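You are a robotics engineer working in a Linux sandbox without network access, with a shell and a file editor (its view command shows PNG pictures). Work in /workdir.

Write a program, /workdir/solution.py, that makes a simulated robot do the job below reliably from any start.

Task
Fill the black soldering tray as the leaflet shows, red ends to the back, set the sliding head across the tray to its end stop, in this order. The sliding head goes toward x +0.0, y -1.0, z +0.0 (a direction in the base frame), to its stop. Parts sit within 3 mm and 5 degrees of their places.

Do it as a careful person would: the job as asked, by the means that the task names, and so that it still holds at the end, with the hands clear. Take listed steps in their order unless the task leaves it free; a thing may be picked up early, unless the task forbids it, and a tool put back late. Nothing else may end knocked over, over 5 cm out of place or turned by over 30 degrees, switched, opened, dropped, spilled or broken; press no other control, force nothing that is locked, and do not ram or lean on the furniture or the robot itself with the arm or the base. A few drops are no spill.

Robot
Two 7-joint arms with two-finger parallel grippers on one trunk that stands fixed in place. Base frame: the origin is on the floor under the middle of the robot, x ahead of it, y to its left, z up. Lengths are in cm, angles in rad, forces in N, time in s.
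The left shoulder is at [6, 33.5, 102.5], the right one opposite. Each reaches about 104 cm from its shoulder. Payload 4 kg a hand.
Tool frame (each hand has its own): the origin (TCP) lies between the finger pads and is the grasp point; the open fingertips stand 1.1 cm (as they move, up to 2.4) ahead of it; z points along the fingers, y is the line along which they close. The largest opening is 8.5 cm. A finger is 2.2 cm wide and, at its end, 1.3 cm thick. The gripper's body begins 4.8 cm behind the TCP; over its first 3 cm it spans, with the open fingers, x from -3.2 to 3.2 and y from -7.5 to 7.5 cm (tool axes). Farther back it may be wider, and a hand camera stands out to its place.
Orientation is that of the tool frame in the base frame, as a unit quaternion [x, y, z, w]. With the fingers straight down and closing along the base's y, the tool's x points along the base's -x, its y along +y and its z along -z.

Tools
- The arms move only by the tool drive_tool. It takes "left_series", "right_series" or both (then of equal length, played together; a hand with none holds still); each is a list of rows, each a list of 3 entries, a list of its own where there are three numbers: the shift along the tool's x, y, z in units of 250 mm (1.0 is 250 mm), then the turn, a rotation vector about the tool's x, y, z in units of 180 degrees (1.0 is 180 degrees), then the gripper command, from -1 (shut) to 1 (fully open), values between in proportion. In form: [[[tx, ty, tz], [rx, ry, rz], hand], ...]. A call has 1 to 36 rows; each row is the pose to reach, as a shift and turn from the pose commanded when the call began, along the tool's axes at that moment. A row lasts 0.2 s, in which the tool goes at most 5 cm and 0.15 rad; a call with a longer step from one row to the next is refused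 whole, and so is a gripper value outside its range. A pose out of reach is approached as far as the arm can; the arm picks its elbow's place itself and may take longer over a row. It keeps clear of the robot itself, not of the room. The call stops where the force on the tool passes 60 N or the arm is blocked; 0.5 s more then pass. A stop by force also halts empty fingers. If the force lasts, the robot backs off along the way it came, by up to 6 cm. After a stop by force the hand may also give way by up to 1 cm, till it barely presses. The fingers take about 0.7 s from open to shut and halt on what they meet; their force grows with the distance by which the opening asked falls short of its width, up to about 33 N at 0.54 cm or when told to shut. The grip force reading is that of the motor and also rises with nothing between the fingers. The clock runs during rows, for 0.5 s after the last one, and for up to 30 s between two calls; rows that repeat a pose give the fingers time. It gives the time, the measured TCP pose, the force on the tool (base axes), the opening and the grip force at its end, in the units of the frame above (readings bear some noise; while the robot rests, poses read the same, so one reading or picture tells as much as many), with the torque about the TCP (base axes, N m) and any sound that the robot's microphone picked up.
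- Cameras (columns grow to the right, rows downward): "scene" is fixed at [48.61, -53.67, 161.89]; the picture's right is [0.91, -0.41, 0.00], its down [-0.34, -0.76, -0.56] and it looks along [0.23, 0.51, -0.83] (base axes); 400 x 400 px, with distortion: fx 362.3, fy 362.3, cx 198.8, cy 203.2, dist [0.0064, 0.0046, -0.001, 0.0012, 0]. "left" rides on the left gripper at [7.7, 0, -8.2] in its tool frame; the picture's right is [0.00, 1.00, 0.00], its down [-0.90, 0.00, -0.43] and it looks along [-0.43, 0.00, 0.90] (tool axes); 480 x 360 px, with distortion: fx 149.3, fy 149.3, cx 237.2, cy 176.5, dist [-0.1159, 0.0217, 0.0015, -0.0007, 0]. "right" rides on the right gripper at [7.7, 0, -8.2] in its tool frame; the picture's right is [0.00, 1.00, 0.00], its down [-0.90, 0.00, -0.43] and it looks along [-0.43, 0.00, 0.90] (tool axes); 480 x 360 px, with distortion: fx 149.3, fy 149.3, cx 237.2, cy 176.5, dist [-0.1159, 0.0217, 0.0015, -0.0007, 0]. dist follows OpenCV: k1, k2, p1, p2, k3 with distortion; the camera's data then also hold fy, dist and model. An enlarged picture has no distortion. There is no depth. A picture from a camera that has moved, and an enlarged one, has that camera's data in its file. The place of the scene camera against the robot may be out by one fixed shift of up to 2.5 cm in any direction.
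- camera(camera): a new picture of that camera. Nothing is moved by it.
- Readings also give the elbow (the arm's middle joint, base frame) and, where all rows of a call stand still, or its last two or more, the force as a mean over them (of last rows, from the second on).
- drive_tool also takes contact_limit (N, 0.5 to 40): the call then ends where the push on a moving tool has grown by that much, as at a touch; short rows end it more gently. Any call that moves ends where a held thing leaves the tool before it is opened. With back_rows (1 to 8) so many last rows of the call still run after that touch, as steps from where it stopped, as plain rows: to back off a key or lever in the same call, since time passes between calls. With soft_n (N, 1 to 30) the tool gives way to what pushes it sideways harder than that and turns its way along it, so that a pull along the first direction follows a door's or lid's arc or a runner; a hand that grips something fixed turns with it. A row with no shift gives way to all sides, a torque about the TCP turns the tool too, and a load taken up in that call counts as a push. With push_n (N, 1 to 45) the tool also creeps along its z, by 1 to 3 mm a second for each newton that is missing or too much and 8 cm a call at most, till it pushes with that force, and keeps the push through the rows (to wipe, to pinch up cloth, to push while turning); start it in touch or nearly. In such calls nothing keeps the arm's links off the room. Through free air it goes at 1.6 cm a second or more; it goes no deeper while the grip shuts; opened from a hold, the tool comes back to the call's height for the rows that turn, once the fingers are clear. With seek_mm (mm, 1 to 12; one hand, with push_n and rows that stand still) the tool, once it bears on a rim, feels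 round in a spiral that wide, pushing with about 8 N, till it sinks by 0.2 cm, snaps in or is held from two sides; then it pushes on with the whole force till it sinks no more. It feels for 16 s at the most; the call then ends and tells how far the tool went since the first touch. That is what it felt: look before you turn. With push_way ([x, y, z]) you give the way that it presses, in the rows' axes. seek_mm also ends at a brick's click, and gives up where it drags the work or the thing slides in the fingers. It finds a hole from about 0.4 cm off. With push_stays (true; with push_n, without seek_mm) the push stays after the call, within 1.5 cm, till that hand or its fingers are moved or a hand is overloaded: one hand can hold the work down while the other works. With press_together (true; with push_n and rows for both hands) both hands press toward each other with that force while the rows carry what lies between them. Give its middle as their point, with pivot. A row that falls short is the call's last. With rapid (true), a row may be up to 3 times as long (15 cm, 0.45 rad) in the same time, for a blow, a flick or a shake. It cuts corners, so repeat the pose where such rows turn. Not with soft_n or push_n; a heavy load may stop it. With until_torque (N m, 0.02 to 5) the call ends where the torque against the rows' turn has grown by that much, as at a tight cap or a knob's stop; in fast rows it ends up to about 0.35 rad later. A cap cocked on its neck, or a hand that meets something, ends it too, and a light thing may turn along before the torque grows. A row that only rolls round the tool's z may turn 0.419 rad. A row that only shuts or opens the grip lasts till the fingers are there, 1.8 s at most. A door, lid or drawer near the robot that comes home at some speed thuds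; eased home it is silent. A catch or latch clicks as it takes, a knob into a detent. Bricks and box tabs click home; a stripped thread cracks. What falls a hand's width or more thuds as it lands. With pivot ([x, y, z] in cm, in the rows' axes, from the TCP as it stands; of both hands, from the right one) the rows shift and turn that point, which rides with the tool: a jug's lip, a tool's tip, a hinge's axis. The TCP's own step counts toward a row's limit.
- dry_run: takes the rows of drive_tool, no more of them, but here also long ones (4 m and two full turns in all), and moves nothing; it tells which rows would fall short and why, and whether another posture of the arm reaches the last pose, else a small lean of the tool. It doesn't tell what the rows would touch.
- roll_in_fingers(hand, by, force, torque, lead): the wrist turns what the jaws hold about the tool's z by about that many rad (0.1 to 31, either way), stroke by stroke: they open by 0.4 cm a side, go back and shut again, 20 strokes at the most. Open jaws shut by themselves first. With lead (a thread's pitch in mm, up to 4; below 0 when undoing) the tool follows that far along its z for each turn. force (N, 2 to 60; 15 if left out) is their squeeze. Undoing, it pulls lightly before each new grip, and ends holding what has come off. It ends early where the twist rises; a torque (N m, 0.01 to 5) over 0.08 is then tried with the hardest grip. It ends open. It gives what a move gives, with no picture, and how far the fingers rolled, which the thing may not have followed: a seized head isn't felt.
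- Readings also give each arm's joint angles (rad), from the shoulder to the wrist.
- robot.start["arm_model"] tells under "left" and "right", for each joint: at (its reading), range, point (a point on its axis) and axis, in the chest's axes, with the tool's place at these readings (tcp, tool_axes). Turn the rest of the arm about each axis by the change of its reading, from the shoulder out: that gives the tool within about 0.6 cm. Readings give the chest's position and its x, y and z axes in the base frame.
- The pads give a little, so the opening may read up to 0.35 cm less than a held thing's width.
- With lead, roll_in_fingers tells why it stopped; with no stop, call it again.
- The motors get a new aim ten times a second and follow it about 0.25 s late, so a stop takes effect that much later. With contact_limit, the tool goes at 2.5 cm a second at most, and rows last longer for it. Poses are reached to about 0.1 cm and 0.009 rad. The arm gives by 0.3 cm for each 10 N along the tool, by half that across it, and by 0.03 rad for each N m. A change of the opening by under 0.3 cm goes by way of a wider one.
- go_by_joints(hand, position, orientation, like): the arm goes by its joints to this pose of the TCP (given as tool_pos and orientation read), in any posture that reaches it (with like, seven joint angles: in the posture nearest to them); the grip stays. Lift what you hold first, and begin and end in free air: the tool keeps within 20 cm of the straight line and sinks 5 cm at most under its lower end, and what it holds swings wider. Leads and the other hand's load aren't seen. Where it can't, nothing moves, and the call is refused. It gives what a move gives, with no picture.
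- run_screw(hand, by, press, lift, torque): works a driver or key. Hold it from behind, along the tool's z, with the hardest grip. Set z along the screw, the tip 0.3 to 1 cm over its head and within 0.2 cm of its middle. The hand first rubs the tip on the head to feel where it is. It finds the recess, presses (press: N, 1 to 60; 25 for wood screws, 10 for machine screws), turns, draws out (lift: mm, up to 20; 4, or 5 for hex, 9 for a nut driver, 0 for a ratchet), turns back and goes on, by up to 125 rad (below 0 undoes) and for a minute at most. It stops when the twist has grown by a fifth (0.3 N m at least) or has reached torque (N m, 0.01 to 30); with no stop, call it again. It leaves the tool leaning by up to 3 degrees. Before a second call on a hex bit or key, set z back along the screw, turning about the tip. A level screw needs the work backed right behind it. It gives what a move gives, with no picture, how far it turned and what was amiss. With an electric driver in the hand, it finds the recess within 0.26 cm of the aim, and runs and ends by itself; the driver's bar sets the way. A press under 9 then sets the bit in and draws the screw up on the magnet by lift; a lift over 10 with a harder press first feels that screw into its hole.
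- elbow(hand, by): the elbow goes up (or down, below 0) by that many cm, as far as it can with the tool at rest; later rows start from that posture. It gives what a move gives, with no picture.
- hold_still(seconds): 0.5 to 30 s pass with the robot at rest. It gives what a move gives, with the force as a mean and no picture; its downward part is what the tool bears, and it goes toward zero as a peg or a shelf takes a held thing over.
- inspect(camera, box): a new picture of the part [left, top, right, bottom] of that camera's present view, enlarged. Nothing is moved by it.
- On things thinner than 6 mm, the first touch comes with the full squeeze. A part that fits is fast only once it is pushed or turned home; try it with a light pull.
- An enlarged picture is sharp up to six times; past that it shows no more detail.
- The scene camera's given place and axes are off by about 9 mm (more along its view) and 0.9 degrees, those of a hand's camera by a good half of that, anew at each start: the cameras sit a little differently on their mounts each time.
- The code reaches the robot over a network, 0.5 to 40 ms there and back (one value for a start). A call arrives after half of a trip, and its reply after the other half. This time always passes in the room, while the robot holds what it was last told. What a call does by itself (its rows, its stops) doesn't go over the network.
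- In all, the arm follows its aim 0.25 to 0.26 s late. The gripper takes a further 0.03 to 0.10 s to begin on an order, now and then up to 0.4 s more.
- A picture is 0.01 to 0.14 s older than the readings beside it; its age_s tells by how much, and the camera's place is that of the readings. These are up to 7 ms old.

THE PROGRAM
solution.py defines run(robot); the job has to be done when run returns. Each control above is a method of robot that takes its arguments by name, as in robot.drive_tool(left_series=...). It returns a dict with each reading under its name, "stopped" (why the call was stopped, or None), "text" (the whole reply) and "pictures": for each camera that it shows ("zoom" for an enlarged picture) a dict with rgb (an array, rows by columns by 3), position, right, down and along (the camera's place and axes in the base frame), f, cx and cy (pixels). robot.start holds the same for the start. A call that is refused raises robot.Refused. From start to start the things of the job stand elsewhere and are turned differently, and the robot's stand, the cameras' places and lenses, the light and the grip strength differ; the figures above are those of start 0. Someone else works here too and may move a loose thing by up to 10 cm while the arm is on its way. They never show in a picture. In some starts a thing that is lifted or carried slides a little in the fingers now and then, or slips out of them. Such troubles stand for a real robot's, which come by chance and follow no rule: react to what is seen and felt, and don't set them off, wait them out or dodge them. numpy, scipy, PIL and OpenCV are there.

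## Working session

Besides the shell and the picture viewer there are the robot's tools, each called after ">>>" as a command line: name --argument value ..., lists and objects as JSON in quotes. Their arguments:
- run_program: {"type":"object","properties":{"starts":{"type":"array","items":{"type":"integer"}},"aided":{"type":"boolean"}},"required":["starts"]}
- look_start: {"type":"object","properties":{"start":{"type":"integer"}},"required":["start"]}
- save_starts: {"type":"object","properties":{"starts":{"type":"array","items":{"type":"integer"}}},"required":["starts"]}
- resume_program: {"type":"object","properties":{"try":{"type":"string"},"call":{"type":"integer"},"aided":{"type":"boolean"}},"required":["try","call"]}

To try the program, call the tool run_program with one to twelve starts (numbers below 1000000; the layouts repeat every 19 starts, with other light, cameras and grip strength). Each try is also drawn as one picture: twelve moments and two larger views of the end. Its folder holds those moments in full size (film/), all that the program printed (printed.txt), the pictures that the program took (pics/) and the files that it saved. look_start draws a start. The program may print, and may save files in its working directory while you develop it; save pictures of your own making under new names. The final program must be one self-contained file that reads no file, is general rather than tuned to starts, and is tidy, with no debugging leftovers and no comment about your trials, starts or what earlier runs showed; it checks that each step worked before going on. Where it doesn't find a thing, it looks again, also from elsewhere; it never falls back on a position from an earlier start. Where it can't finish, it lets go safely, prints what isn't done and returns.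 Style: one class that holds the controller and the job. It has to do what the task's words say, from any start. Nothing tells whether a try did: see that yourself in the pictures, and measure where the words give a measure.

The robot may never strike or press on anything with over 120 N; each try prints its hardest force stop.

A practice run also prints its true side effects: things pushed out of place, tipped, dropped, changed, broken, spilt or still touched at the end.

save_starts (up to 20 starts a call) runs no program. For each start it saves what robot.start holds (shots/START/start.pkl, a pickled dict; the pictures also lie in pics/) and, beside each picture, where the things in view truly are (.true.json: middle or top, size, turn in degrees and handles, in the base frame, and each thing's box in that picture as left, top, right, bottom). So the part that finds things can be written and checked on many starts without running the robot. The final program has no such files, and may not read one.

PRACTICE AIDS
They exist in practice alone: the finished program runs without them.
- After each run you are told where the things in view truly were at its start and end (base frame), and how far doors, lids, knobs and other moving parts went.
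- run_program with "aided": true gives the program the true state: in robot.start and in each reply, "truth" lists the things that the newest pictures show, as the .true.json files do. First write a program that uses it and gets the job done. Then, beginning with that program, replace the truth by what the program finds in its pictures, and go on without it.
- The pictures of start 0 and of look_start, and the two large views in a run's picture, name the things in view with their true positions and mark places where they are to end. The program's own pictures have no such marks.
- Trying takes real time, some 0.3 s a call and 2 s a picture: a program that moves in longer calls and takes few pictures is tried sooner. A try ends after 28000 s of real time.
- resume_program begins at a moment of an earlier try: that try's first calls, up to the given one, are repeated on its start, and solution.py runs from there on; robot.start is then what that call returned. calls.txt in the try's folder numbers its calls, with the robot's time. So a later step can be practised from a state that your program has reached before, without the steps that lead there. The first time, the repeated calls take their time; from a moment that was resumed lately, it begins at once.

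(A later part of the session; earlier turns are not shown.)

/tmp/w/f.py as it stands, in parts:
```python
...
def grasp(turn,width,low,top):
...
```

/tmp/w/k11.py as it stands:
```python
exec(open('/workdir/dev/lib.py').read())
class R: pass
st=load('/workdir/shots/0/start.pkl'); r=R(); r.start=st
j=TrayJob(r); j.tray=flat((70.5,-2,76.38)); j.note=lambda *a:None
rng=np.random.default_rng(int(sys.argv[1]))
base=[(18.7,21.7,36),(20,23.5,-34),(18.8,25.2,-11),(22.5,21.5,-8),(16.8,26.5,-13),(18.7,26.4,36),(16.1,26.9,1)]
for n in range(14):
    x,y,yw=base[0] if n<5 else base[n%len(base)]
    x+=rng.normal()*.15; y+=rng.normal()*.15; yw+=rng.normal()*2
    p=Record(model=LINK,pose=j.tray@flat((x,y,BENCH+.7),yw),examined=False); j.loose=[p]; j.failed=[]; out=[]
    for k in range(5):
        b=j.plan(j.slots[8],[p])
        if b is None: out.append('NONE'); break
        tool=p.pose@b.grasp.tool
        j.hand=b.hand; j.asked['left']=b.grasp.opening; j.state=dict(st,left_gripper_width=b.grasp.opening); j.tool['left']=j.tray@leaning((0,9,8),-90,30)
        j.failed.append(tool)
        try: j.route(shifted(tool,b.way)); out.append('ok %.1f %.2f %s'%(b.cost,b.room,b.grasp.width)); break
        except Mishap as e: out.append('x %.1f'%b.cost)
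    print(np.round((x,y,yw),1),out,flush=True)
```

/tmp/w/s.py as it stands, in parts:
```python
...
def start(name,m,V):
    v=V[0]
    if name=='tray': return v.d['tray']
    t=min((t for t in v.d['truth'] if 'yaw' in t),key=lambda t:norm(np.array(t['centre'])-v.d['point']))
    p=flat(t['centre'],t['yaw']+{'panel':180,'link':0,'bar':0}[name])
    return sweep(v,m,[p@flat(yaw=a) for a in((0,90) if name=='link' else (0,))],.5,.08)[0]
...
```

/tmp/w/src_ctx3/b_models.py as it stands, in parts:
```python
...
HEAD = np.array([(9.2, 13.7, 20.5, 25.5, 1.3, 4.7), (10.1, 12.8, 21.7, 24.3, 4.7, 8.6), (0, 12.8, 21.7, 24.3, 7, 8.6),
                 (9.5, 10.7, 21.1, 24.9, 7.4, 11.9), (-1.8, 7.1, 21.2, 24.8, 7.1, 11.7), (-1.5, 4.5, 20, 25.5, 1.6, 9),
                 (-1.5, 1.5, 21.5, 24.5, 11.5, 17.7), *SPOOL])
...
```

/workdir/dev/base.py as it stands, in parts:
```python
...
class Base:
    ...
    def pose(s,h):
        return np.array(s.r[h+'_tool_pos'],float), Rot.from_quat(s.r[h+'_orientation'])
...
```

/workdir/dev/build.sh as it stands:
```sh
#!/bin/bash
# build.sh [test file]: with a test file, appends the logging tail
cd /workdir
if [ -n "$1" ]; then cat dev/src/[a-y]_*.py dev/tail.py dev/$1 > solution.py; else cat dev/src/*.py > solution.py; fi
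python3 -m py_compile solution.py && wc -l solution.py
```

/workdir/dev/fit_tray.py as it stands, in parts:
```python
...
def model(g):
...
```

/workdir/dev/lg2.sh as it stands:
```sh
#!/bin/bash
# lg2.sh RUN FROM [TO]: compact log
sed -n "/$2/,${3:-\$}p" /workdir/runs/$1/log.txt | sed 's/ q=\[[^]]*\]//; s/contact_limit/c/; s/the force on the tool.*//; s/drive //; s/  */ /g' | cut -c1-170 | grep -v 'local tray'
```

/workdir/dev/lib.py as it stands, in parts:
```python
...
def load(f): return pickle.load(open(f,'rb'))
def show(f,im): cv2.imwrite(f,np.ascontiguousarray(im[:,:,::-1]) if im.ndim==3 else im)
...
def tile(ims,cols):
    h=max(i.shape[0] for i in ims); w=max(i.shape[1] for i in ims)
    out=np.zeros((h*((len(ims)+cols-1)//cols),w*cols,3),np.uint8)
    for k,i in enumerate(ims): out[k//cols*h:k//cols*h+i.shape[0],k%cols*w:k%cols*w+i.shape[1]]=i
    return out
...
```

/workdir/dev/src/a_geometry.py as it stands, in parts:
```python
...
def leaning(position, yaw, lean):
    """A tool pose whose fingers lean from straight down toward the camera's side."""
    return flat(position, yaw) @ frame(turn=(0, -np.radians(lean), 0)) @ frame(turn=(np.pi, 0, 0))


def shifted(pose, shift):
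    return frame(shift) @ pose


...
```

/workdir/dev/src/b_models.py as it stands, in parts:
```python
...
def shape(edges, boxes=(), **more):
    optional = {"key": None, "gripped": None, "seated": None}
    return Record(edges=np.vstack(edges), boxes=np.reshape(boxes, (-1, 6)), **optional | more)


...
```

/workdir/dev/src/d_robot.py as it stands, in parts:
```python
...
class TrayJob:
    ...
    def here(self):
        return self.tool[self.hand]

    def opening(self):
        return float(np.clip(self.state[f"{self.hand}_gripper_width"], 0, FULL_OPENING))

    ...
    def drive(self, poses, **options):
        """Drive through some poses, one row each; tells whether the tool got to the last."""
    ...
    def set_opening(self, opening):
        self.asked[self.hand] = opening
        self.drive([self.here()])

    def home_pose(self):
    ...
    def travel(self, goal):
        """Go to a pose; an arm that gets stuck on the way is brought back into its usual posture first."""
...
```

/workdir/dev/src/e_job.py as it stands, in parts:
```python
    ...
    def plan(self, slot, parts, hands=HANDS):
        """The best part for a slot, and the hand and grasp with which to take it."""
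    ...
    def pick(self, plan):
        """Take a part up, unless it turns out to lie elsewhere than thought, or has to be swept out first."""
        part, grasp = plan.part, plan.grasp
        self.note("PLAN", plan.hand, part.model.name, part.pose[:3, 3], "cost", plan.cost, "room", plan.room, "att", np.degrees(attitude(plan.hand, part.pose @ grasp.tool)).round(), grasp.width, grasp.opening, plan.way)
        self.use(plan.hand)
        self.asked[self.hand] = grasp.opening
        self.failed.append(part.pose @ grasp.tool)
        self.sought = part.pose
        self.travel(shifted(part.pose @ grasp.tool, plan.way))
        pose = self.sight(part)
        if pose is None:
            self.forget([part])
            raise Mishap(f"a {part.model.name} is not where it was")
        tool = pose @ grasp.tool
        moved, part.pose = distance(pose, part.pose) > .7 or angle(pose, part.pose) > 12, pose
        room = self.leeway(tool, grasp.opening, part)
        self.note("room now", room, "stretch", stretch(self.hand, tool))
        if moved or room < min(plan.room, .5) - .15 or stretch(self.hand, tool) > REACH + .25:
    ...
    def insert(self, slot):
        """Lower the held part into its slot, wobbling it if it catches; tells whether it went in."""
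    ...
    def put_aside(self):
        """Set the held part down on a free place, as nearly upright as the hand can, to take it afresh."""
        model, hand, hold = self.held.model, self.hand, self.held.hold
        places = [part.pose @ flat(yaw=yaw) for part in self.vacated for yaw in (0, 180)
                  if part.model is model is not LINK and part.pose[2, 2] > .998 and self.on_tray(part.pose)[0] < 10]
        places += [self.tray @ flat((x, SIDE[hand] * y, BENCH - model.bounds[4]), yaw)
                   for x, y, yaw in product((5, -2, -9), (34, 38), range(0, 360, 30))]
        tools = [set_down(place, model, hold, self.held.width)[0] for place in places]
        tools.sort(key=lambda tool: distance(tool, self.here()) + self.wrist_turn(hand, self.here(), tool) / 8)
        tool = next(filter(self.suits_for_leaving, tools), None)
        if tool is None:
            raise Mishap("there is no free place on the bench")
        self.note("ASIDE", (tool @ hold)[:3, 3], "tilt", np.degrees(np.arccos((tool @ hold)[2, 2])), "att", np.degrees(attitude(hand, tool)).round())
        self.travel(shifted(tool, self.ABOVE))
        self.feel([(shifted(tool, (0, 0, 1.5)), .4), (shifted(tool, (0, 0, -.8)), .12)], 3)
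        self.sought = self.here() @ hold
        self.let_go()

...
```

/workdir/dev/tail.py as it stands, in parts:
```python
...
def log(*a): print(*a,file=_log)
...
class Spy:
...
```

```bash
cd /workdir; cat > /tmp/w/e4.py <<'EOF'
import sys; sys.path.insert(0,'/tmp/w'); from ed import *
sub('e_job.py','''        self.asked[self.hand] = grasp.opening
        self.failed.append(part.pose @ grasp.tool)
        self.sought = part.pose
        self.travel(shifted(part.pose @ grasp.tool, plan.way))
''','''        self.set_opening(grasp.opening if grasp.width else 2)
        self.failed.append(part.pose @ grasp.tool)
        self.sought = part.pose
        self.travel(shifted(part.pose @ grasp.tool, plan.way))
        self.set_opening(grasp.opening)
''')
sub('d_robot.py','''        self.asked[self.hand] = opening
        self.drive([self.here()])
''','''        if opening != self.asked[self.hand] or abs(opening - self.opening()) > .3:
            self.asked[self.hand] = opening
            self.drive([self.here()])
''')
sub('e_job.py','product((5, -2, -9), (34, 38), range(0, 360, 30))','product((5, -1, -6), (34, 38), range(0, 360, 30))')
EOF
python3 /tmp/w/e4.py
sed -i "s/j.asked\['left'\]=b.grasp.opening; j.state=dict(st,left_gripper_width=b.grasp.opening)/o=b.grasp.opening if b.grasp.width else 2; j.asked['left']=o; j.state=dict(st,left_gripper_width=o)/; s/range(14)/range(5)/" /tmp/w/k11.py
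export OMP_NUM_THREADS=1; (timeout 400 python3 /tmp/w/k11.py 1 > /tmp/w/o1.txt 2>&1 & timeout 400 python3 /tmp/w/k11.py 2 > /tmp/w/o2.txt 2>&1; wait); cat /tmp/w/o1.txt /tmp/w/o2.txt
```

```text
[18.8 21.8 36.7] ['ok 23.8 0.14 None']
[18.5 21.8 36.9] ['ok 29.5 -0.03 None']
[18.6 21.8 36.7] ['ok 26.4 0.07 None']
[18.7 21.7 37.1] ['ok 25.0 0.11 None']
[18.6 21.7 35. ] ['ok 25.1 0.11 None']
[18.7 21.6 35.2] ['ok 25.5 0.10 None']
[18.3 22.  38.3] ['ok 26.7 0.06 None']
[18.7 21.8 36.6] ['ok 25.5 0.10 None']
[18.6 21.8 35.4] ['ok 25.8 0.08 None']
[18.7 21.6 36.9] ['ok 22.1 0.21 None']
```

```bash
cd /workdir; cat > dev/t_chaos.py <<'EOF'
class Chaos(Dev):
    P=dict(panel=.7,link=.8,bar=.9)
    def fill(s,slot):
        if not hasattr(s,'rng'): s.rng=np.random.default_rng(int(abs(s.robot.start['left_tool_pos'][0]*1000+s.robot.start['left_tool_pos'][1]*77777))); s.seen=set()
        s.armed=id(slot) not in s.seen and s.rng.random()<s.P[slot.model.name]; s.seen.add(id(slot))
        return super().fill(slot)
    def command(s,control,**k):
        key=f'{s.hand}_series'
        if getattr(s,'armed',0) and s.held and control=='drive_tool' and len(k[key])>3 and (len(k)==1 and s.rng.random()<.85 or k.get('contact_limit')==4):
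            rows=k[key]; n=len(rows); i=int(s.rng.integers(1,n)); g=2*(s.held.width+1.2)/8.5-1
            rows=rows[:i]+[[*rows[min(i+m,n-1)][:2],g] for m in range(2)]; rows=rows[:36]
            s.armed=False; log('# CHAOS drop',s.held.model.name,i,n)
            super().command(control,**{key:rows})
            super().command(control,**{key:[[[0,0,0],[0,0,0],g]]*2})
            return super().command(control,**{key:[[[0,0,0],[0,0,0],-1]]})
        return super().command(control,**k)
def run(robot):
    j=Chaos(Spy(robot))
    j.run()
EOF
dev/build.sh t_chaos.py
```

```text
1399 solution.py
```

>>> run_program --starts '[6,3]' --aided true

```text
start 6: the program crashed; ended at 283 s after 131 calls; force stops 0; side effects: st panel4 is still touched; picture: runs/030_start6/film.png
truly, at the start (base frame, cm): red-ended solar panel middle [55.1, 23.9, 75.5], turned 179.0 degrees; red-ended solar panel middle [55.0, 17.2, 75.5], turned -179.0 degrees; red-ended solar panel middle [54.9, 10.5, 75.5], turned 0.0 degrees; red-ended solar panel middle [54.8, 3.8, 75.5], turned 178.0 degrees; red-ended solar panel middle [54.7, -2.9, 75.5], turned -2.0 degrees; red-ended solar panel middle [54.6, -9.6, 75.5], turned 179.0 degrees; red-ended solar panel middle [54.5, -16.3, 75.5], turned 177.0 degrees; red-ended solar panel middle [54.5, -23.0, 75.5], turned -1.0 degrees; copper link middle [61.0, 28.5, 74.7], turned 9.0 degrees; copper link middle [67.6, 34.0, 74.7], turned 6.0 degrees; copper link middle [71.9, 36.0, 74.7], turned 1.0 degrees; hold-down bar middle [73.8, -29.8, 74.6], turned 1.0 degrees; hold-down bar middle [67.7, -39.2, 74.6], turned -3.0 degrees; sliding head middle [76.1, 21.0, 85.6], slid to 0.0 (shut 0.0, open 41.0); long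 panel board middle [54.8, 0.4, 74.7], turned -91.0 degrees; red test lead middle [59.5, 47.8, 74.3]
truly, at the end (base frame, cm): red-ended solar panel middle [73.7, 1.1, 76.1], turned 180.0 degrees; red-ended solar panel middle [56.3, 15.1, 75.5], turned 180.0 degrees; red-ended solar panel middle [54.9, 10.5, 75.5], turned 0.0 degrees; red-ended solar panel middle [73.7, 7.2, 76.1], turned 180.0 degrees; red-ended solar panel middle [74.0, -11.3, 79.5], turned 180.0 degrees; red-ended solar panel middle [73.6, -5.1, 76.1], turned -180.0 degrees; red-ended solar panel middle [70.4, -14.0, 76.6], turned 160.0 degrees; red-ended solar panel middle [54.5, -23.0, 75.5], turned -1.0 degrees; copper link middle [61.0, 28.5, 74.7], turned 9.0 degrees; copper link middle [67.6, 34.0, 74.7], turned 6.0 degrees; copper link middle [71.9, 36.0, 74.7], turned 1.0 degrees; hold-down bar middle [73.8, -29.8, 74.6], turned 1.0 degrees; hold-down bar middle [67.7, -39.2, 74.6], turned -3.0 degrees; sliding head middle [76.1, 21.0, 85.6], slid to 0.0 (shut 0.0, open 41.0); long panel board middle [54.8, 0.4, 74.7], turned -91.0 degrees; leaflet middle [100.5, 10.4, 87.3], turned -72.0 degrees
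truly, parts that move: sliding head slides from 0 (shut) to 410 (open) mm: 0 at the start, 0 to 0 on the way, 0 at the end
Traceback (most recent call last):
  File "solution.py", line 1399, in run
    j.run()
    ~~~~~^^
  File "solution.py", line 1313, in run
    self.fill_all(model)
    ~~~~~~~~~~~~~^^^^^^^
  File "solution.py", line 1244, in fill_all
    self.fill(slot)
    ~~~~~~~~~^^^^^^
  File "solution.py", line 1386, in fill
    return super().fill(slot)
           ~~~~~~~~~~~~^^^^^^
  File "solution.py", line 1365, in fill
    return super().fill(slot)
           ~~~~~~~~~~~~^^^^^^
  File "solution.py", line 1229, in fill
    self.put_aside()
    ~~~~~~~~~~~~~~^^
  File "solution.py", line 1169, in put_aside
    tool = next(filter(self.suits_for_leaving, tools), None)
  File "solution.py", line 1153, in suits_for_leaving
    tools = [tool] + [leaning(pose[:3, 3] + (0, 0, 2), np.degrees(np.arctan2(-top[1], -top[0])), 45)] * (top[2] < .75)
                     ~~~~~~~~~~~~~~~~~~~~~~~~~~~~~~~~~~~~~~~~~~~~~~~~~~~~~~~~~~~~~~~~~~~~~~~~~~~~~~~~~^~~~~~~~~~~~~~~~
TypeError: can't multiply sequence by non-int of type 'numpy.bool'

start 3: the program crashed; ended at 597 s after 268 calls; force stops 0; side effects: st link0 is still touched; picture: runs/030_start3/film.png
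truly, at the start (base frame, cm): red-ended solar panel middle [54.2, 28.4, 75.5], turned -178.0 degrees; red-ended solar panel middle [54.4, 21.7, 75.5], turned -176.0 degrees; red-ended solar panel middle [54.7, 15.0, 75.5], turned 3.0 degrees; red-ended solar panel middle [54.9, 8.3, 75.5], turned -179.0 degrees; red-ended solar panel middle [55.2, 1.6, 75.5], turned 1.0 degrees; red-ended solar panel middle [55.4, -5.1, 75.5], turned -178.0 degrees; red-ended solar panel middle [55.6, -11.8, 75.5], turned -180.0 degrees; red-ended solar panel middle [55.9, -18.5, 75.5], turned 2.0 degrees; copper link middle [72.2, 36.9, 74.7], turned -15.0 degrees; copper link middle [63.2, 32.2, 74.7], turned -3.0 degrees; copper link middle [76.0, 31.1, 74.7], turned -32.0 degrees; copper link middle [81.2, 34.5, 74.7], turned -29.0 degrees; hold-down bar middle [74.5, -31.5, 74.6], turned -1.0 degrees; hold-down bar middle [70.3, -38.1, 74.6], turned -13.0 degrees; sliding head middle [76.1, 21.0, 85.6], slid to 0.0 (shut 0.0, open 41.0); long panel board middle [55.0, 5.0, 74.7], turned -88.0 degrees
truly, at the end (base frame, cm): red-ended solar panel middle [67.4, -5.1, 76.1], turned -180.0 degrees; red-ended solar panel middle [67.4, -11.3, 76.1], turned 180.0 degrees; red-ended solar panel middle [67.4, 7.2, 76.1], turned 180.0 degrees; red-ended solar panel middle [73.7, 7.2, 76.1], turned -180.0 degrees; red-ended solar panel middle [67.4, 1.1, 76.1], turned -180.0 degrees; red-ended solar panel middle [73.7, 1.1, 76.1], turned -180.0 degrees; red-ended solar panel middle [73.7, -5.1, 76.1], turned -180.0 degrees; red-ended solar panel middle [73.7, -11.3, 76.1], turned -180.0 degrees; copper link middle [70.5, 1.2, 80.3], turned -90.0 degrees; copper link middle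 [58.8, 10.2, 74.9], turned 7.0 degrees; copper link middle [59.3, 37.0, 74.7], turned 131.0 degrees; copper link middle [70.6, 7.3, 77.0], turned -90.0 degrees; hold-down bar middle [74.5, -31.5, 74.6], turned -1.0 degrees; hold-down bar middle [70.3, -38.1, 74.6], turned -13.0 degrees; sliding head middle [76.1, 21.0, 85.6], slid to 0.0 (shut 0.0, open 41.0); long panel board middle [55.0, 5.0, 74.7], turned -88.0 degrees
truly, parts that move: sliding head slides from 0 (shut) to 410 (open) mm: 0 at the start, 0 to 0 on the way, 0 at the end
Traceback (most recent call last):
  File "solution.py", line 1399, in run
    j.run()
    ~~~~~^^
  File "solution.py", line 1313, in run
    self.fill_all(model)
    ~~~~~~~~~~~~~^^^^^^^
  File "solution.py", line 1244, in fill_all
    self.fill(slot)
    ~~~~~~~~~^^^^^^
  File "solution.py", line 1386, in fill
    return super().fill(slot)
           ~~~~~~~~~~~~^^^^^^
  File "solution.py", line 1365, in fill
    return super().fill(slot)
           ~~~~~~~~~~~~^^^^^^
  File "solution.py", line 1229, in fill
    self.put_aside()
    ~~~~~~~~~~~~~~^^
  File "solution.py", line 1169, in put_aside
    tool = next(filter(self.suits_for_leaving, tools), None)
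  File "solution.py", line 1153, in suits_for_leaving
    tools = [tool] + [leaning(pose[:3, 3] + (0, 0, 2), np.degrees(np.arctan2(-top[1], -top[0])), 45)] * (top[2] < .75)
                     ~~~~~~~~~~~~~~~~~~~~~~~~~~~~~~~~~~~~~~~~~~~~~~~~~~~~~~~~~~~~~~~~~~~~~~~~~~~~~~~~~^~~~~~~~~~~~~~~~
TypeError: can't multiply sequence by non-int of type 'numpy.bool'
```

```bash
cd /workdir; python3 - <<'EOF'
import sys; sys.path.insert(0,'/tmp/w'); from ed import *
sub('e_job.py','''        tools = [tool] + [leaning(pose[:3, 3] + (0, 0, 2), np.degrees(np.arctan2(-top[1], -top[0])), 45)] * (top[2] < .75)
''','''        again = leaning(pose[:3, 3] + (0, 0, 2), np.degrees(np.arctan2(-top[1], -top[0])), 45)
        tools = [tool, again] if top[2] < .75 else [tool]
''')
EOF
cat > dev/lg3.sh <<'EOF'
#!/bin/bash
# lg3.sh RUN [FROM] [TO]: key events only
sed -n "/${2:-FILL}/,${3:-\$}p" /workdir/runs/$1/log.txt | grep -E '^# (FILL|PLAN|CHAOS|MISHAP|INSERT|ASIDE|EXAMINE|SEATED|HEAD|resight|wide|identify)|REFUSED|NOT DONE' | sed 's/  */ /g' | awk '/SEATED/{ if ($4>.6 && $5<.3) next } /INSERT/{ if ($7<.2 && $5<.05) next } {print}' | cut -c3-${W:-125}
EOF
chmod +x dev/lg3.sh; dev/lg3.sh 030_start6; echo; dev/lg3.sh 030_start3 | grep -v identify
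```

```text
FILL 0 panel call 25 t 73.0
identify panel 1.0 [55.116 23.879 75.453 0.001 0.004 -0.01 ]
identify panel 1.0 [55.037 17.199 75.426 0.001 0.002 0.024]
identify panel 1.0 [54.872 3.799 75.414 -0.001 0.001 -0.029]
identify panel 1.0 [54.724 -9.587 75.376 0.002 0.002 -0.012]
identify panel 1.0 [54.95 10.486 75.451 0.017 -0.003 -3.136]
identify panel 1.0 [54.802 -2.897 75.372 -0.002 -0.001 3.113]
identify panel 1.0 [ 54.674 -16.31 75.65 0.009 0.003 -0.044]
identify panel 1.0 [ 54.618 -23.002 75.641 -0.013 -0.012 3.135]
PLAN left panel [54.872 3.799 75.414] cost 8.393 room 0.9 att [ -0. -10. -2.] 3.6 4.8 [0.004 0.006 4.2 ]
FILL 1 panel call 54 t 111.0
PLAN left panel [55.037 17.199 75.426] cost 8.105 room 0.9 att [ 0. -10. 1.] 3.6 4.8 [ 0.007 -0.003 4.2 ]
CHAOS drop panel 2 10
MISHAP a part slipped out of the fingers
identify panel 1.0 [56.176 15.155 75.245 0.006 -0.293 0.002]
PLAN left panel [55.116 23.879 75.453] cost 8.291 room 0.9 att [ -0. -10. -1.] 3.6 4.8 [ 0.018 -0.005 4.2 ]
FILL 2 panel call 79 t 152.8
PLAN right panel [54.724 -9.587 75.376] cost 8.402 room 0.9 att [ -0. -10. -1.] 3.6 4.8 [ 0.01 -0.007 4.2 ]
FILL 3 panel call 93 t 181.2
PLAN right panel [ 54.674 -16.31 75.65 ] cost 7.922 room 0.9 att [ 0. -10. -3.] 3.6 4.8 [ 0.014 -0.036 4.2 ]
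CHAOS drop panel 5 8
MISHAP a part slipped out of the fingers
identify panel 0.0 [ 85.612 -29.885 73.803 0. 0. 1.566]
identify panel 0.682 [ 70.383 -13.901 75.993 0.33 0.016 -0.509]
PLAN right panel [54.802 -2.897 75.372] cost 9.129 room 0.9 att [ 0. 10. 178.] 3.6 4.8 [-0.006 -0.003 4.2 ]
INSERT panel wobble 0.0 left 1.337
INSERT panel wobble 0.1 left 1.69
INSERT panel wobble 0.15 left 1.42
INSERT panel wobble 0.1 left 1.597

FILL 0 panel call 27 t 75.3
PLAN left panel [55.001 8.337 75.438] cost 7.871 room 0.9 att [ 1. -10. 1.] 3.6 4.8 [ 0.018 -0.036 4.2 ]
CHAOS drop panel 2 8
MISHAP a part slipped out of the fingers
PLAN left panel [59.969 8.298 74.67 ] cost 2.569 room 0.9 att [-0. -5. -2.] 3.6 4.8 [ 0.016 -0.003 4.2 ]
FILL 1 panel call 73 t 134.4
PLAN left panel [55.454 -5.064 75.434] cost 8.203 room 0.9 att [ 1. -10. 2.] 3.6 4.8 [-0.007 -0.029 4.2 ]
FILL 2 panel call 86 t 157.7
PLAN right panel [ 55.683 -11.739 75.429] cost 8.382 room 0.9 att [ 0. -10. -0.] 3.6 4.8 [ 0.002 -0.028 4.2 ]
FILL 3 panel call 100 t 186.0
PLAN right panel [ 55.984 -18.567 75.568] cost 9.093 room 0.9 att [ -1. 10. 182.] 3.6 4.8 [-0.01 0.011 4.2 ]
FILL 4 panel call 115 t 227.8
PLAN right panel [55.215 1.62 75.469] cost 9.382 room 0.9 att [ 0. -10. 1.] 3.6 4.8 [-0.026 -0.021 4.2 ]
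CHAOS drop panel 10 36
MISHAP a part slipped out of the fingers
PLAN left panel [54.53 21.71 75.558] cost 9.489 room 0.9 att [ 1. -10. 4.] 3.6 4.8 [ 0.002 -0.015 4.2 ]
FILL 5 panel call 141 t 278.1
PLAN left panel [54.175 28.421 75.518] cost 8.88 room 0.9 att [ -0. -10. 2.] 3.6 4.8 [0.025 0.036 4.2 ]
FILL 6 panel call 154 t 304.2
PLAN left panel [58.141 -0.356 75.467] cost 8.819 room 0.9 att [ -1. 19. -158.] 3.6 4.8 [1.29 1.593 3.666]
FILL 7 panel call 169 t 341.2
PLAN left panel [54.753 15.016 75.539] cost 8.887 room 0.9 att [ -1. 10. -177.] 3.6 4.8 [-0.006 0.001 4.2 ]
FILL 8 link call 193 t 380.2
PLAN left link [75.843 31.077 74.797] cost 9.402 room 0.9 att [-11. -17. -32.] 0.84 2.0 [0. 0. 4.2]
CHAOS drop link 7 25
MISHAP a part slipped out of the fingers
EXAMINE 0.293 3 [61.163 30.549 75.544] tilt 91.471
PLAN left link [80.98 34.516 74.805] cost 9.616 room 0.9 att [-10. -18. -29.] 0.84 2.0 [0. 0. 4.2]
wide hold 0.857 [-0.037 0.028 -0.008 -0.001 0.11 0. ]
FILL 9 link call 231 t 474.0
PLAN left link [63.062 32.186 74.704] cost 9.404 room 0.9 att [ -1. -30. -3.] 0.84 2.0 [0. 0. 4.2]
CHAOS drop link 23 32
MISHAP a part slipped out of the fingers
EXAMINE 0.975 3 [58.777 10.204 74.935] tilt 110.717
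EXAMINE 0.849 3 [59.174 37.05 74.788] tilt 91.463
PLAN left link [72.039 36.916 74.822] cost 9.475 room 0.9 att [ -8. -29. -15.] 0.84 2.0 [0. 0. 4.2]
wide hold 0.889 [ 0.078 0.035 -0.178 -0.001 -0.097 -0.001]
```

```bash
cd /workdir; dev/lg2.sh 030_start6 'CHAOS drop panel 5' | head -24; dev/lg2.sh 030_start3 'CHAOS drop link 7' | head -24;  dev/lg2.sh 030_start3 'CHAOS drop link 23' | tail -12
```

```text
# CHAOS drop panel 5 8
 [100] t=210.8 r n=7 p=[73.47, -11.45, 81.66] F=[-0.3, 0.1, -0.1] w=4.87 g=0.0 
 [101] t=211.7 r n=2 p=[73.26, -11.49, 81.64] F=[-0.3, 0.5, -0.9] w=4.87 g=0.0 
 [102] t=212.8 r n=1 p=[73.26, -11.48, 81.64] F=[-0.7, -0.1, 0.1] w=0.0 g=16.7 
# MISHAP a part slipped out of the fingers
 [103] t=214.6 r n=6 p=[65.57, -9.76, 92.48] F=[0.2, 0.5, 0.2] w=8.54 g=0.1 
 [104] look 36 survey right [70.6 -9.9 73.9] r=16.7
 [105] look 37 notice right [ 84.8 -27.1 75.2] r=5.9
# identify panel 0.0 [ 85.612 -29.885 73.803 0. 0. 1.566]
 [106] look 38 notice right [ 72.8 -15.2 75.2] r=5.9
# identify panel 0.682 [ 70.383 -13.901 75.993 0.33 0.016 -0.509]
# PLAN right panel [54.802 -2.897 75.372] cost 9.129 room 0.9 att [ 0. 10. 178.] 3.6 4.8 [-0.006 -0.003 4.2 ]
 [107] t=235.6 r n=1 p=[65.59, -9.77, 92.44] F=[-0.5, -1.0, -0.1] w=4.78 g=0.1 
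 [108] t=243.4 r n=36 p=[55.48, -3.39, 81.74] F=[0.9, 1.3, -0.4] w=4.78 g=0.0 
 [109] t=245.1 r n=6 p=[55.13, -3.08, 81.12] F=[0.2, -0.1, -0.3] w=4.78 g=0.0 
 [110] look 39 sight right [54.8 -2.9 75.4] r=5.8
 truth panel [54.7, -2.9, 75.5] -2.0 0
# sight 1.0 [ 0.146 -0.067 0.107 0.003 0.002 -0. ]
# room now 3.0 stretch 62.466
 [111] t=249.4 r n=18 p=[54.99, -2.88, 77.21] F=[0.2, -0.4, -0.9] w=4.78 g=0.0 {'c': 4, 'soft_n': 30} 
# approach left 0.004
 [112] t=250.8 r n=1 p=[54.99, -2.89, 77.21] F=[0.3, -0.6, -0.9] w=3.62 g=22.4 
 [113] t=253.1 r n=9 p=[55.08, -2.96, 81.48] F=[0.0, 0.1, -0.4] w=3.62 g=23.0 {'c': 12, 'soft_n': 30} 
 [114] t=261.0 r n=36 p=[73.56, -11.01, 81.71] F=[0.3, 0.3, 0.2] w=3.62 g=22.8 
# CHAOS drop link 7 25
 [206] t=404.7 l n=9 p=[61.04, 27.24, 81.76] F=[0.1, -0.6, -0.9] w=2.07 g=0.2 
 [207] t=405.6 l n=2 p=[61.01, 27.22, 81.74] F=[1.4, -0.1, 0.3] w=2.07 g=0.1 
 [208] t=406.5 l n=1 p=[61.01, 27.22, 81.74] F=[0.7, -0.1, -0.6] w=0.01 g=31.8 
# MISHAP a part slipped out of the fingers
 [209] t=409.5 l n=12 p=[51.52, 25.89, 91.98] F=[-0.2, -0.3, -0.3] w=8.51 g=0.1 
 [210] look 71 survey left [56.6 26. 74.1] r=15.8
 [211] look 72 notice left [70.3 7.5 75.4] r=3.7
# identify link 0.485 [70.785 7.097 74.971 2.217 2.206 0.017]
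 [212] look 73 notice left [60.3 30.7 75.4] r=3.7
# identify link 0.912 [60.211 30.582 75.237 -1.936 0.503 1.941]
 [213] t=415.5 l n=6 p=[58.84, 30.63, 83.17] F=[0.0, 0.0, -0.4] w=8.51 g=0.2 
 [214] look 74 examine left [60.2 30.6 75.2] r=4.0
 [215] t=418.9 l n=14 p=[58.14, 33.39, 82.33] F=[-0.2, -0.7, -0.1] w=8.51 g=0.1 
 [216] look 75 examine left [60.2 30.6 75.2] r=4.0
 [217] t=422.4 l n=14 p=[60.38, 32.09, 83.33] F=[0.7, 0.0, 0.9] w=8.51 g=0.0 
 [218] look 76 examine left [60.2 30.6 75.2] r=4.0
# EXAMINE 0.293 3 [61.163 30.549 75.544] tilt 91.471
# PLAN left link [80.98 34.516 74.805] cost 9.616 room 0.9 att [-10. -18. -29.] 0.84 2.0 [0. 0. 4.2]
 [219] t=440.9 l n=1 p=[60.38, 32.1, 83.34] F=[-1.4, 0.4, 0.0] w=2.02 g=0.1 
 [220] t=447.1 l n=27 p=[80.56, 34.9, 81.26] F=[0.0, 0.5, -0.2] w=2.02 g=0.0 
 [221] look 77 sight left [81. 34.5 74.8] r=4.1
 truth link [81.2, 34.5, 74.7] -29.0 0
# sight 0.908 [-0.118 -0.041 -0.174 0. -0.002 -0.014]
# sight 0.924 [-0.162 -0.071 -0.022 -0.002 -0.005 -0.001]
# room now 3.0 stretch 51.175
 [263] t=583.5 l n=18 p=[71.58, 37.01, 76.9] F=[-0.9, -0.6, 0.2] w=1.96 g=0.0 {'c': 4, 'soft_n': 30} 
# approach left -0.008
 [264] t=584.6 l n=1 p=[71.54, 37.03, 76.94] F=[0.1, 0.3, -0.2] w=0.84 g=39.3 
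 [265] t=587.0 l n=9 p=[71.55, 37.04, 81.13] F=[0.1, 0.0, 0.0] w=0.84 g=38.4 {'c': 12, 'soft_n': 30} 
 [266] t=595.7 l n=33 p=[70.44, 1.87, 83.25] F=[0.8, 1.1, 0.0] w=0.84 g=38.8 
 [267] t=596.6 l n=2 p=[70.51, 1.94, 82.61] F=[1.2, -0.3, -0.2] w=0.84 g=39.3 {'c': 4, 'soft_n': 30} 
 [268] look 93 look_at_slot left [70.6 1.1 79.4] r=4.4
 truth link [70.5, 1.2, 80.3] -90.0 0
# hold 0.649 [ 0.051 0.036 -0.008 0. -0.063 -0.004] [-0.538 0.036 2.247]
# wide hold 0.889 [ 0.078 0.035 -0.178 -0.001 -0.097 -0.001]
```

```bash
cd /workdir; cat > /tmp/w/v1.py <<'EOF'
exec(open('/workdir/dev/lib.py').read())
ims=[]
for a in sys.argv[1:]:
    run,ks=a.split(':')
    for k in ks.split(','):
        d=load(f'/workdir/runs/{run}/v{int(k):03d}.pkl'); im=d['pic']['rgb'].copy()
        s=480/im.shape[1]; im=cv2.resize(im,None,fx=s,fy=s,interpolation=cv2.INTER_AREA)
        cv2.putText(im,f'{run} {k} {d["who"]}',(4,14),0,.45,(255,255,0)); ims.append(im)
show('/tmp/w/a.png',tile(ims,3))
EOF
python3 /tmp/w/v1.py 030_start6:36,38 030_start3:73,74,75,76
```

```text
(no output)
```

View /tmp/w/a.png

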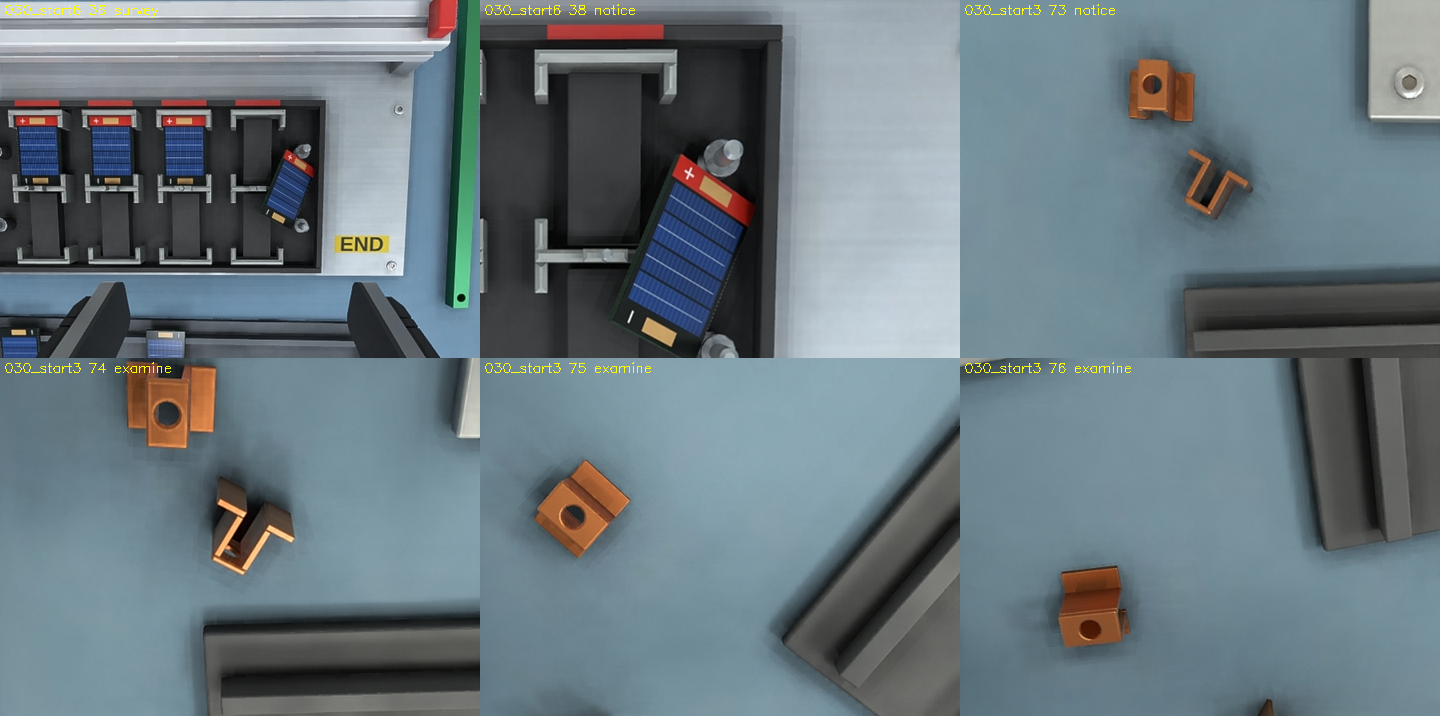

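```bash
cd /workdir; for d in runs/0*; do [ -f $d/log.txt ] || continue; n=$(grep -c "PLAN" $d/log.txt); [ $n -gt 0 ] || continue; echo "$d plans: panel $(grep -c 'PLAN.* panel' $d/log.txt) link $(grep -c 'PLAN.* link' $d/log.txt) bar $(grep -c 'PLAN.* bar' $d/log.txt) | left the tool: $(awk '/PLAN/{p=$4} /TEXT.*left the tool/{printf "%s ", p}' $d/log.txt) | slides: $(awk '/PLAN/{p=$4} /^# wide hold/{printf "%s ", p}' $d/log.txt)"; done; grep -h -B1 -A1 "^# hold" runs/029_start1/log.txt runs/029_start7/log.txt | grep -E "^# (hold|wide)" | sed 's/  */ /g' | cut -c1-70
```

```text
runs/020_start1 plans: panel 8 link 14 bar 0 | left the tool: link link link  | slides: panel link link link link link link link link link link link 
runs/020_start6 plans: panel 8 link 15 bar 0 | left the tool:  | slides: link link link link link link link link link link link link link link 
runs/021_start1 plans: panel 8 link 14 bar 0 | left the tool: link link link  | slides: link link link link link link link link 
runs/021_start6 plans: panel 8 link 14 bar 0 | left the tool:  | slides: link link link link link link link link link link link link link link link link link link link link link link link link link link link link link 
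runs/024_start0 plans: panel 0 link 13 bar 0 | left the tool:  | slides: link 
runs/024_start6 plans: panel 0 link 4 bar 20 | left the tool:  | slides: link link link link bar bar bar bar 
runs/026_start6 plans: panel 0 link 0 bar 17 | left the tool:  | slides: bar 
runs/027_start6 plans: panel 0 link 0 bar 2 | left the tool:  | slides: 
runs/028_start0 plans: panel 0 link 9 bar 0 | left the tool: link  | slides: link link 
runs/028_start16 plans: panel 0 link 6 bar 0 | left the tool:  | slides: link link link link link 
runs/029_start1 plans: panel 8 link 5 bar 2 | left the tool:  | slides: link link 
runs/029_start7 plans: panel 8 link 4 bar 0 | left the tool: link  | slides: 
runs/030_start3 plans: panel 10 link 4 bar 0 | left the tool:  | slides: link link 
runs/030_start6 plans: panel 6 link 0 bar 0 | left the tool:  | slides: 
# hold 0.991 [ 0.09 -0.001 0.001 -0. -0.006 -0.001] [0.084 0.001 1.698
# hold 0.964 [ 0.018 -0.001 0.018 0. -0.001 0. ] [0.03 0.001 1.647]
# hold 1.0 [ 0.015 -0.016 0.07 -0.001 -0.003 -0.006] [0.03 0.016 1.629
# hold 0.964 [ 0.032 -0.017 -0.046 0.002 -0.006 0. ] [0.042 0.017 1.75
# hold 0.991 [-0.058 -0.014 -0.01 0. 0.001 -0.002] [-0.031 0.014 1.699
# hold 0.945 [ 0.003 -0. 0.005 -0.001 -0. -0.001] [0.046 0. 1.673]
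# hold 0.982 [ 0.028 -0.002 0.027 0. -0.001 -0.001] [0.056 0.002 1.675
# hold 0.991 [ 0.04 -0.002 -0.161 0.001 -0.02 0. ] [0.021 0.002 1.852]
# hold 0.55 [-0.402 0.026 -0.015 -0. 0.007 0.002] [0.116 0.026 2.409]
# wide hold 0.788 [-0.078 0.022 -0.852 -0.002 -0.188 0.002]
# hold 0.8 [ 0.048 0.008 -0.004 0. 0.013 -0. ] [-0.323 0.008 2.235]
# wide hold 0.829 [ 0.127 0.008 -0.315 -0. 0.043 -0.001]
# hold 0.974 [ 0.041 0.019 -0.005 0. -0.029 -0.001] [-0.504 0.019 2.25
# hold 0.944 [ 0.051 0.026 -0.003 -0. -0.028 -0. ] [-0.499 0.026 2.274
# hold 0.974 [ 0.012 0.022 -0.003 -0. -0.02 -0. ] [-0.5 0.022 2.273]
# hold 0.992 [ 0.124 -0.001 -0.136 -0.001 -0.006 -0.001] [-0.371 -0.00
# hold 0.992 [-0.183 0.008 -0.043 0. -0. -0.001] [-0.314 -0.008 2.217]
# hold 0.991 [ 0.025 0.001 -0.02 -0.001 -0.006 0.004] [ 0.017 -0.001 1
# hold 1.0 [-0.024 0.002 0.022 0.002 0.001 -0.001] [-0.016 -0.002 1.68
# hold 0.964 [-0.046 -0.016 0.011 -0.001 -0. -0.01 ] [-0.042 0.016 1.7
# hold 0.955 [-0.052 -0.016 -0.018 0.001 0.002 -0.001] [-0.061 0.016 1
# hold 0.982 [-0.048 -0.017 0.04 -0.001 -0.001 0.002] [-0.031 0.017 1.
# hold 0.964 [ 0.046 0.001 -0.019 -0. -0.005 0.002] [ 0.081 -0.001 1.6
# hold 0.973 [ 0.021 0.002 0.019 0.001 -0.003 0.004] [ 0.066 -0.002 1.
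# hold 1.0 [ 0.053 0. -0.055 0.001 -0.011 0.001] [ 0.05 -0. 1.748]
# hold 0.886 [ 0.007 0.005 -0.007 -0. -0.002 -0.001] [-0.256 -0.005 2.
# hold 0.842 [ 0.003 -0.008 -0.004 -0. 0.008 0.001] [-0.516 -0.008 2.2
# hold 0.905 [ 0.038 -0.003 -0.006 0. 0.013 -0. ] [-0.503 -0.003 2.277
```

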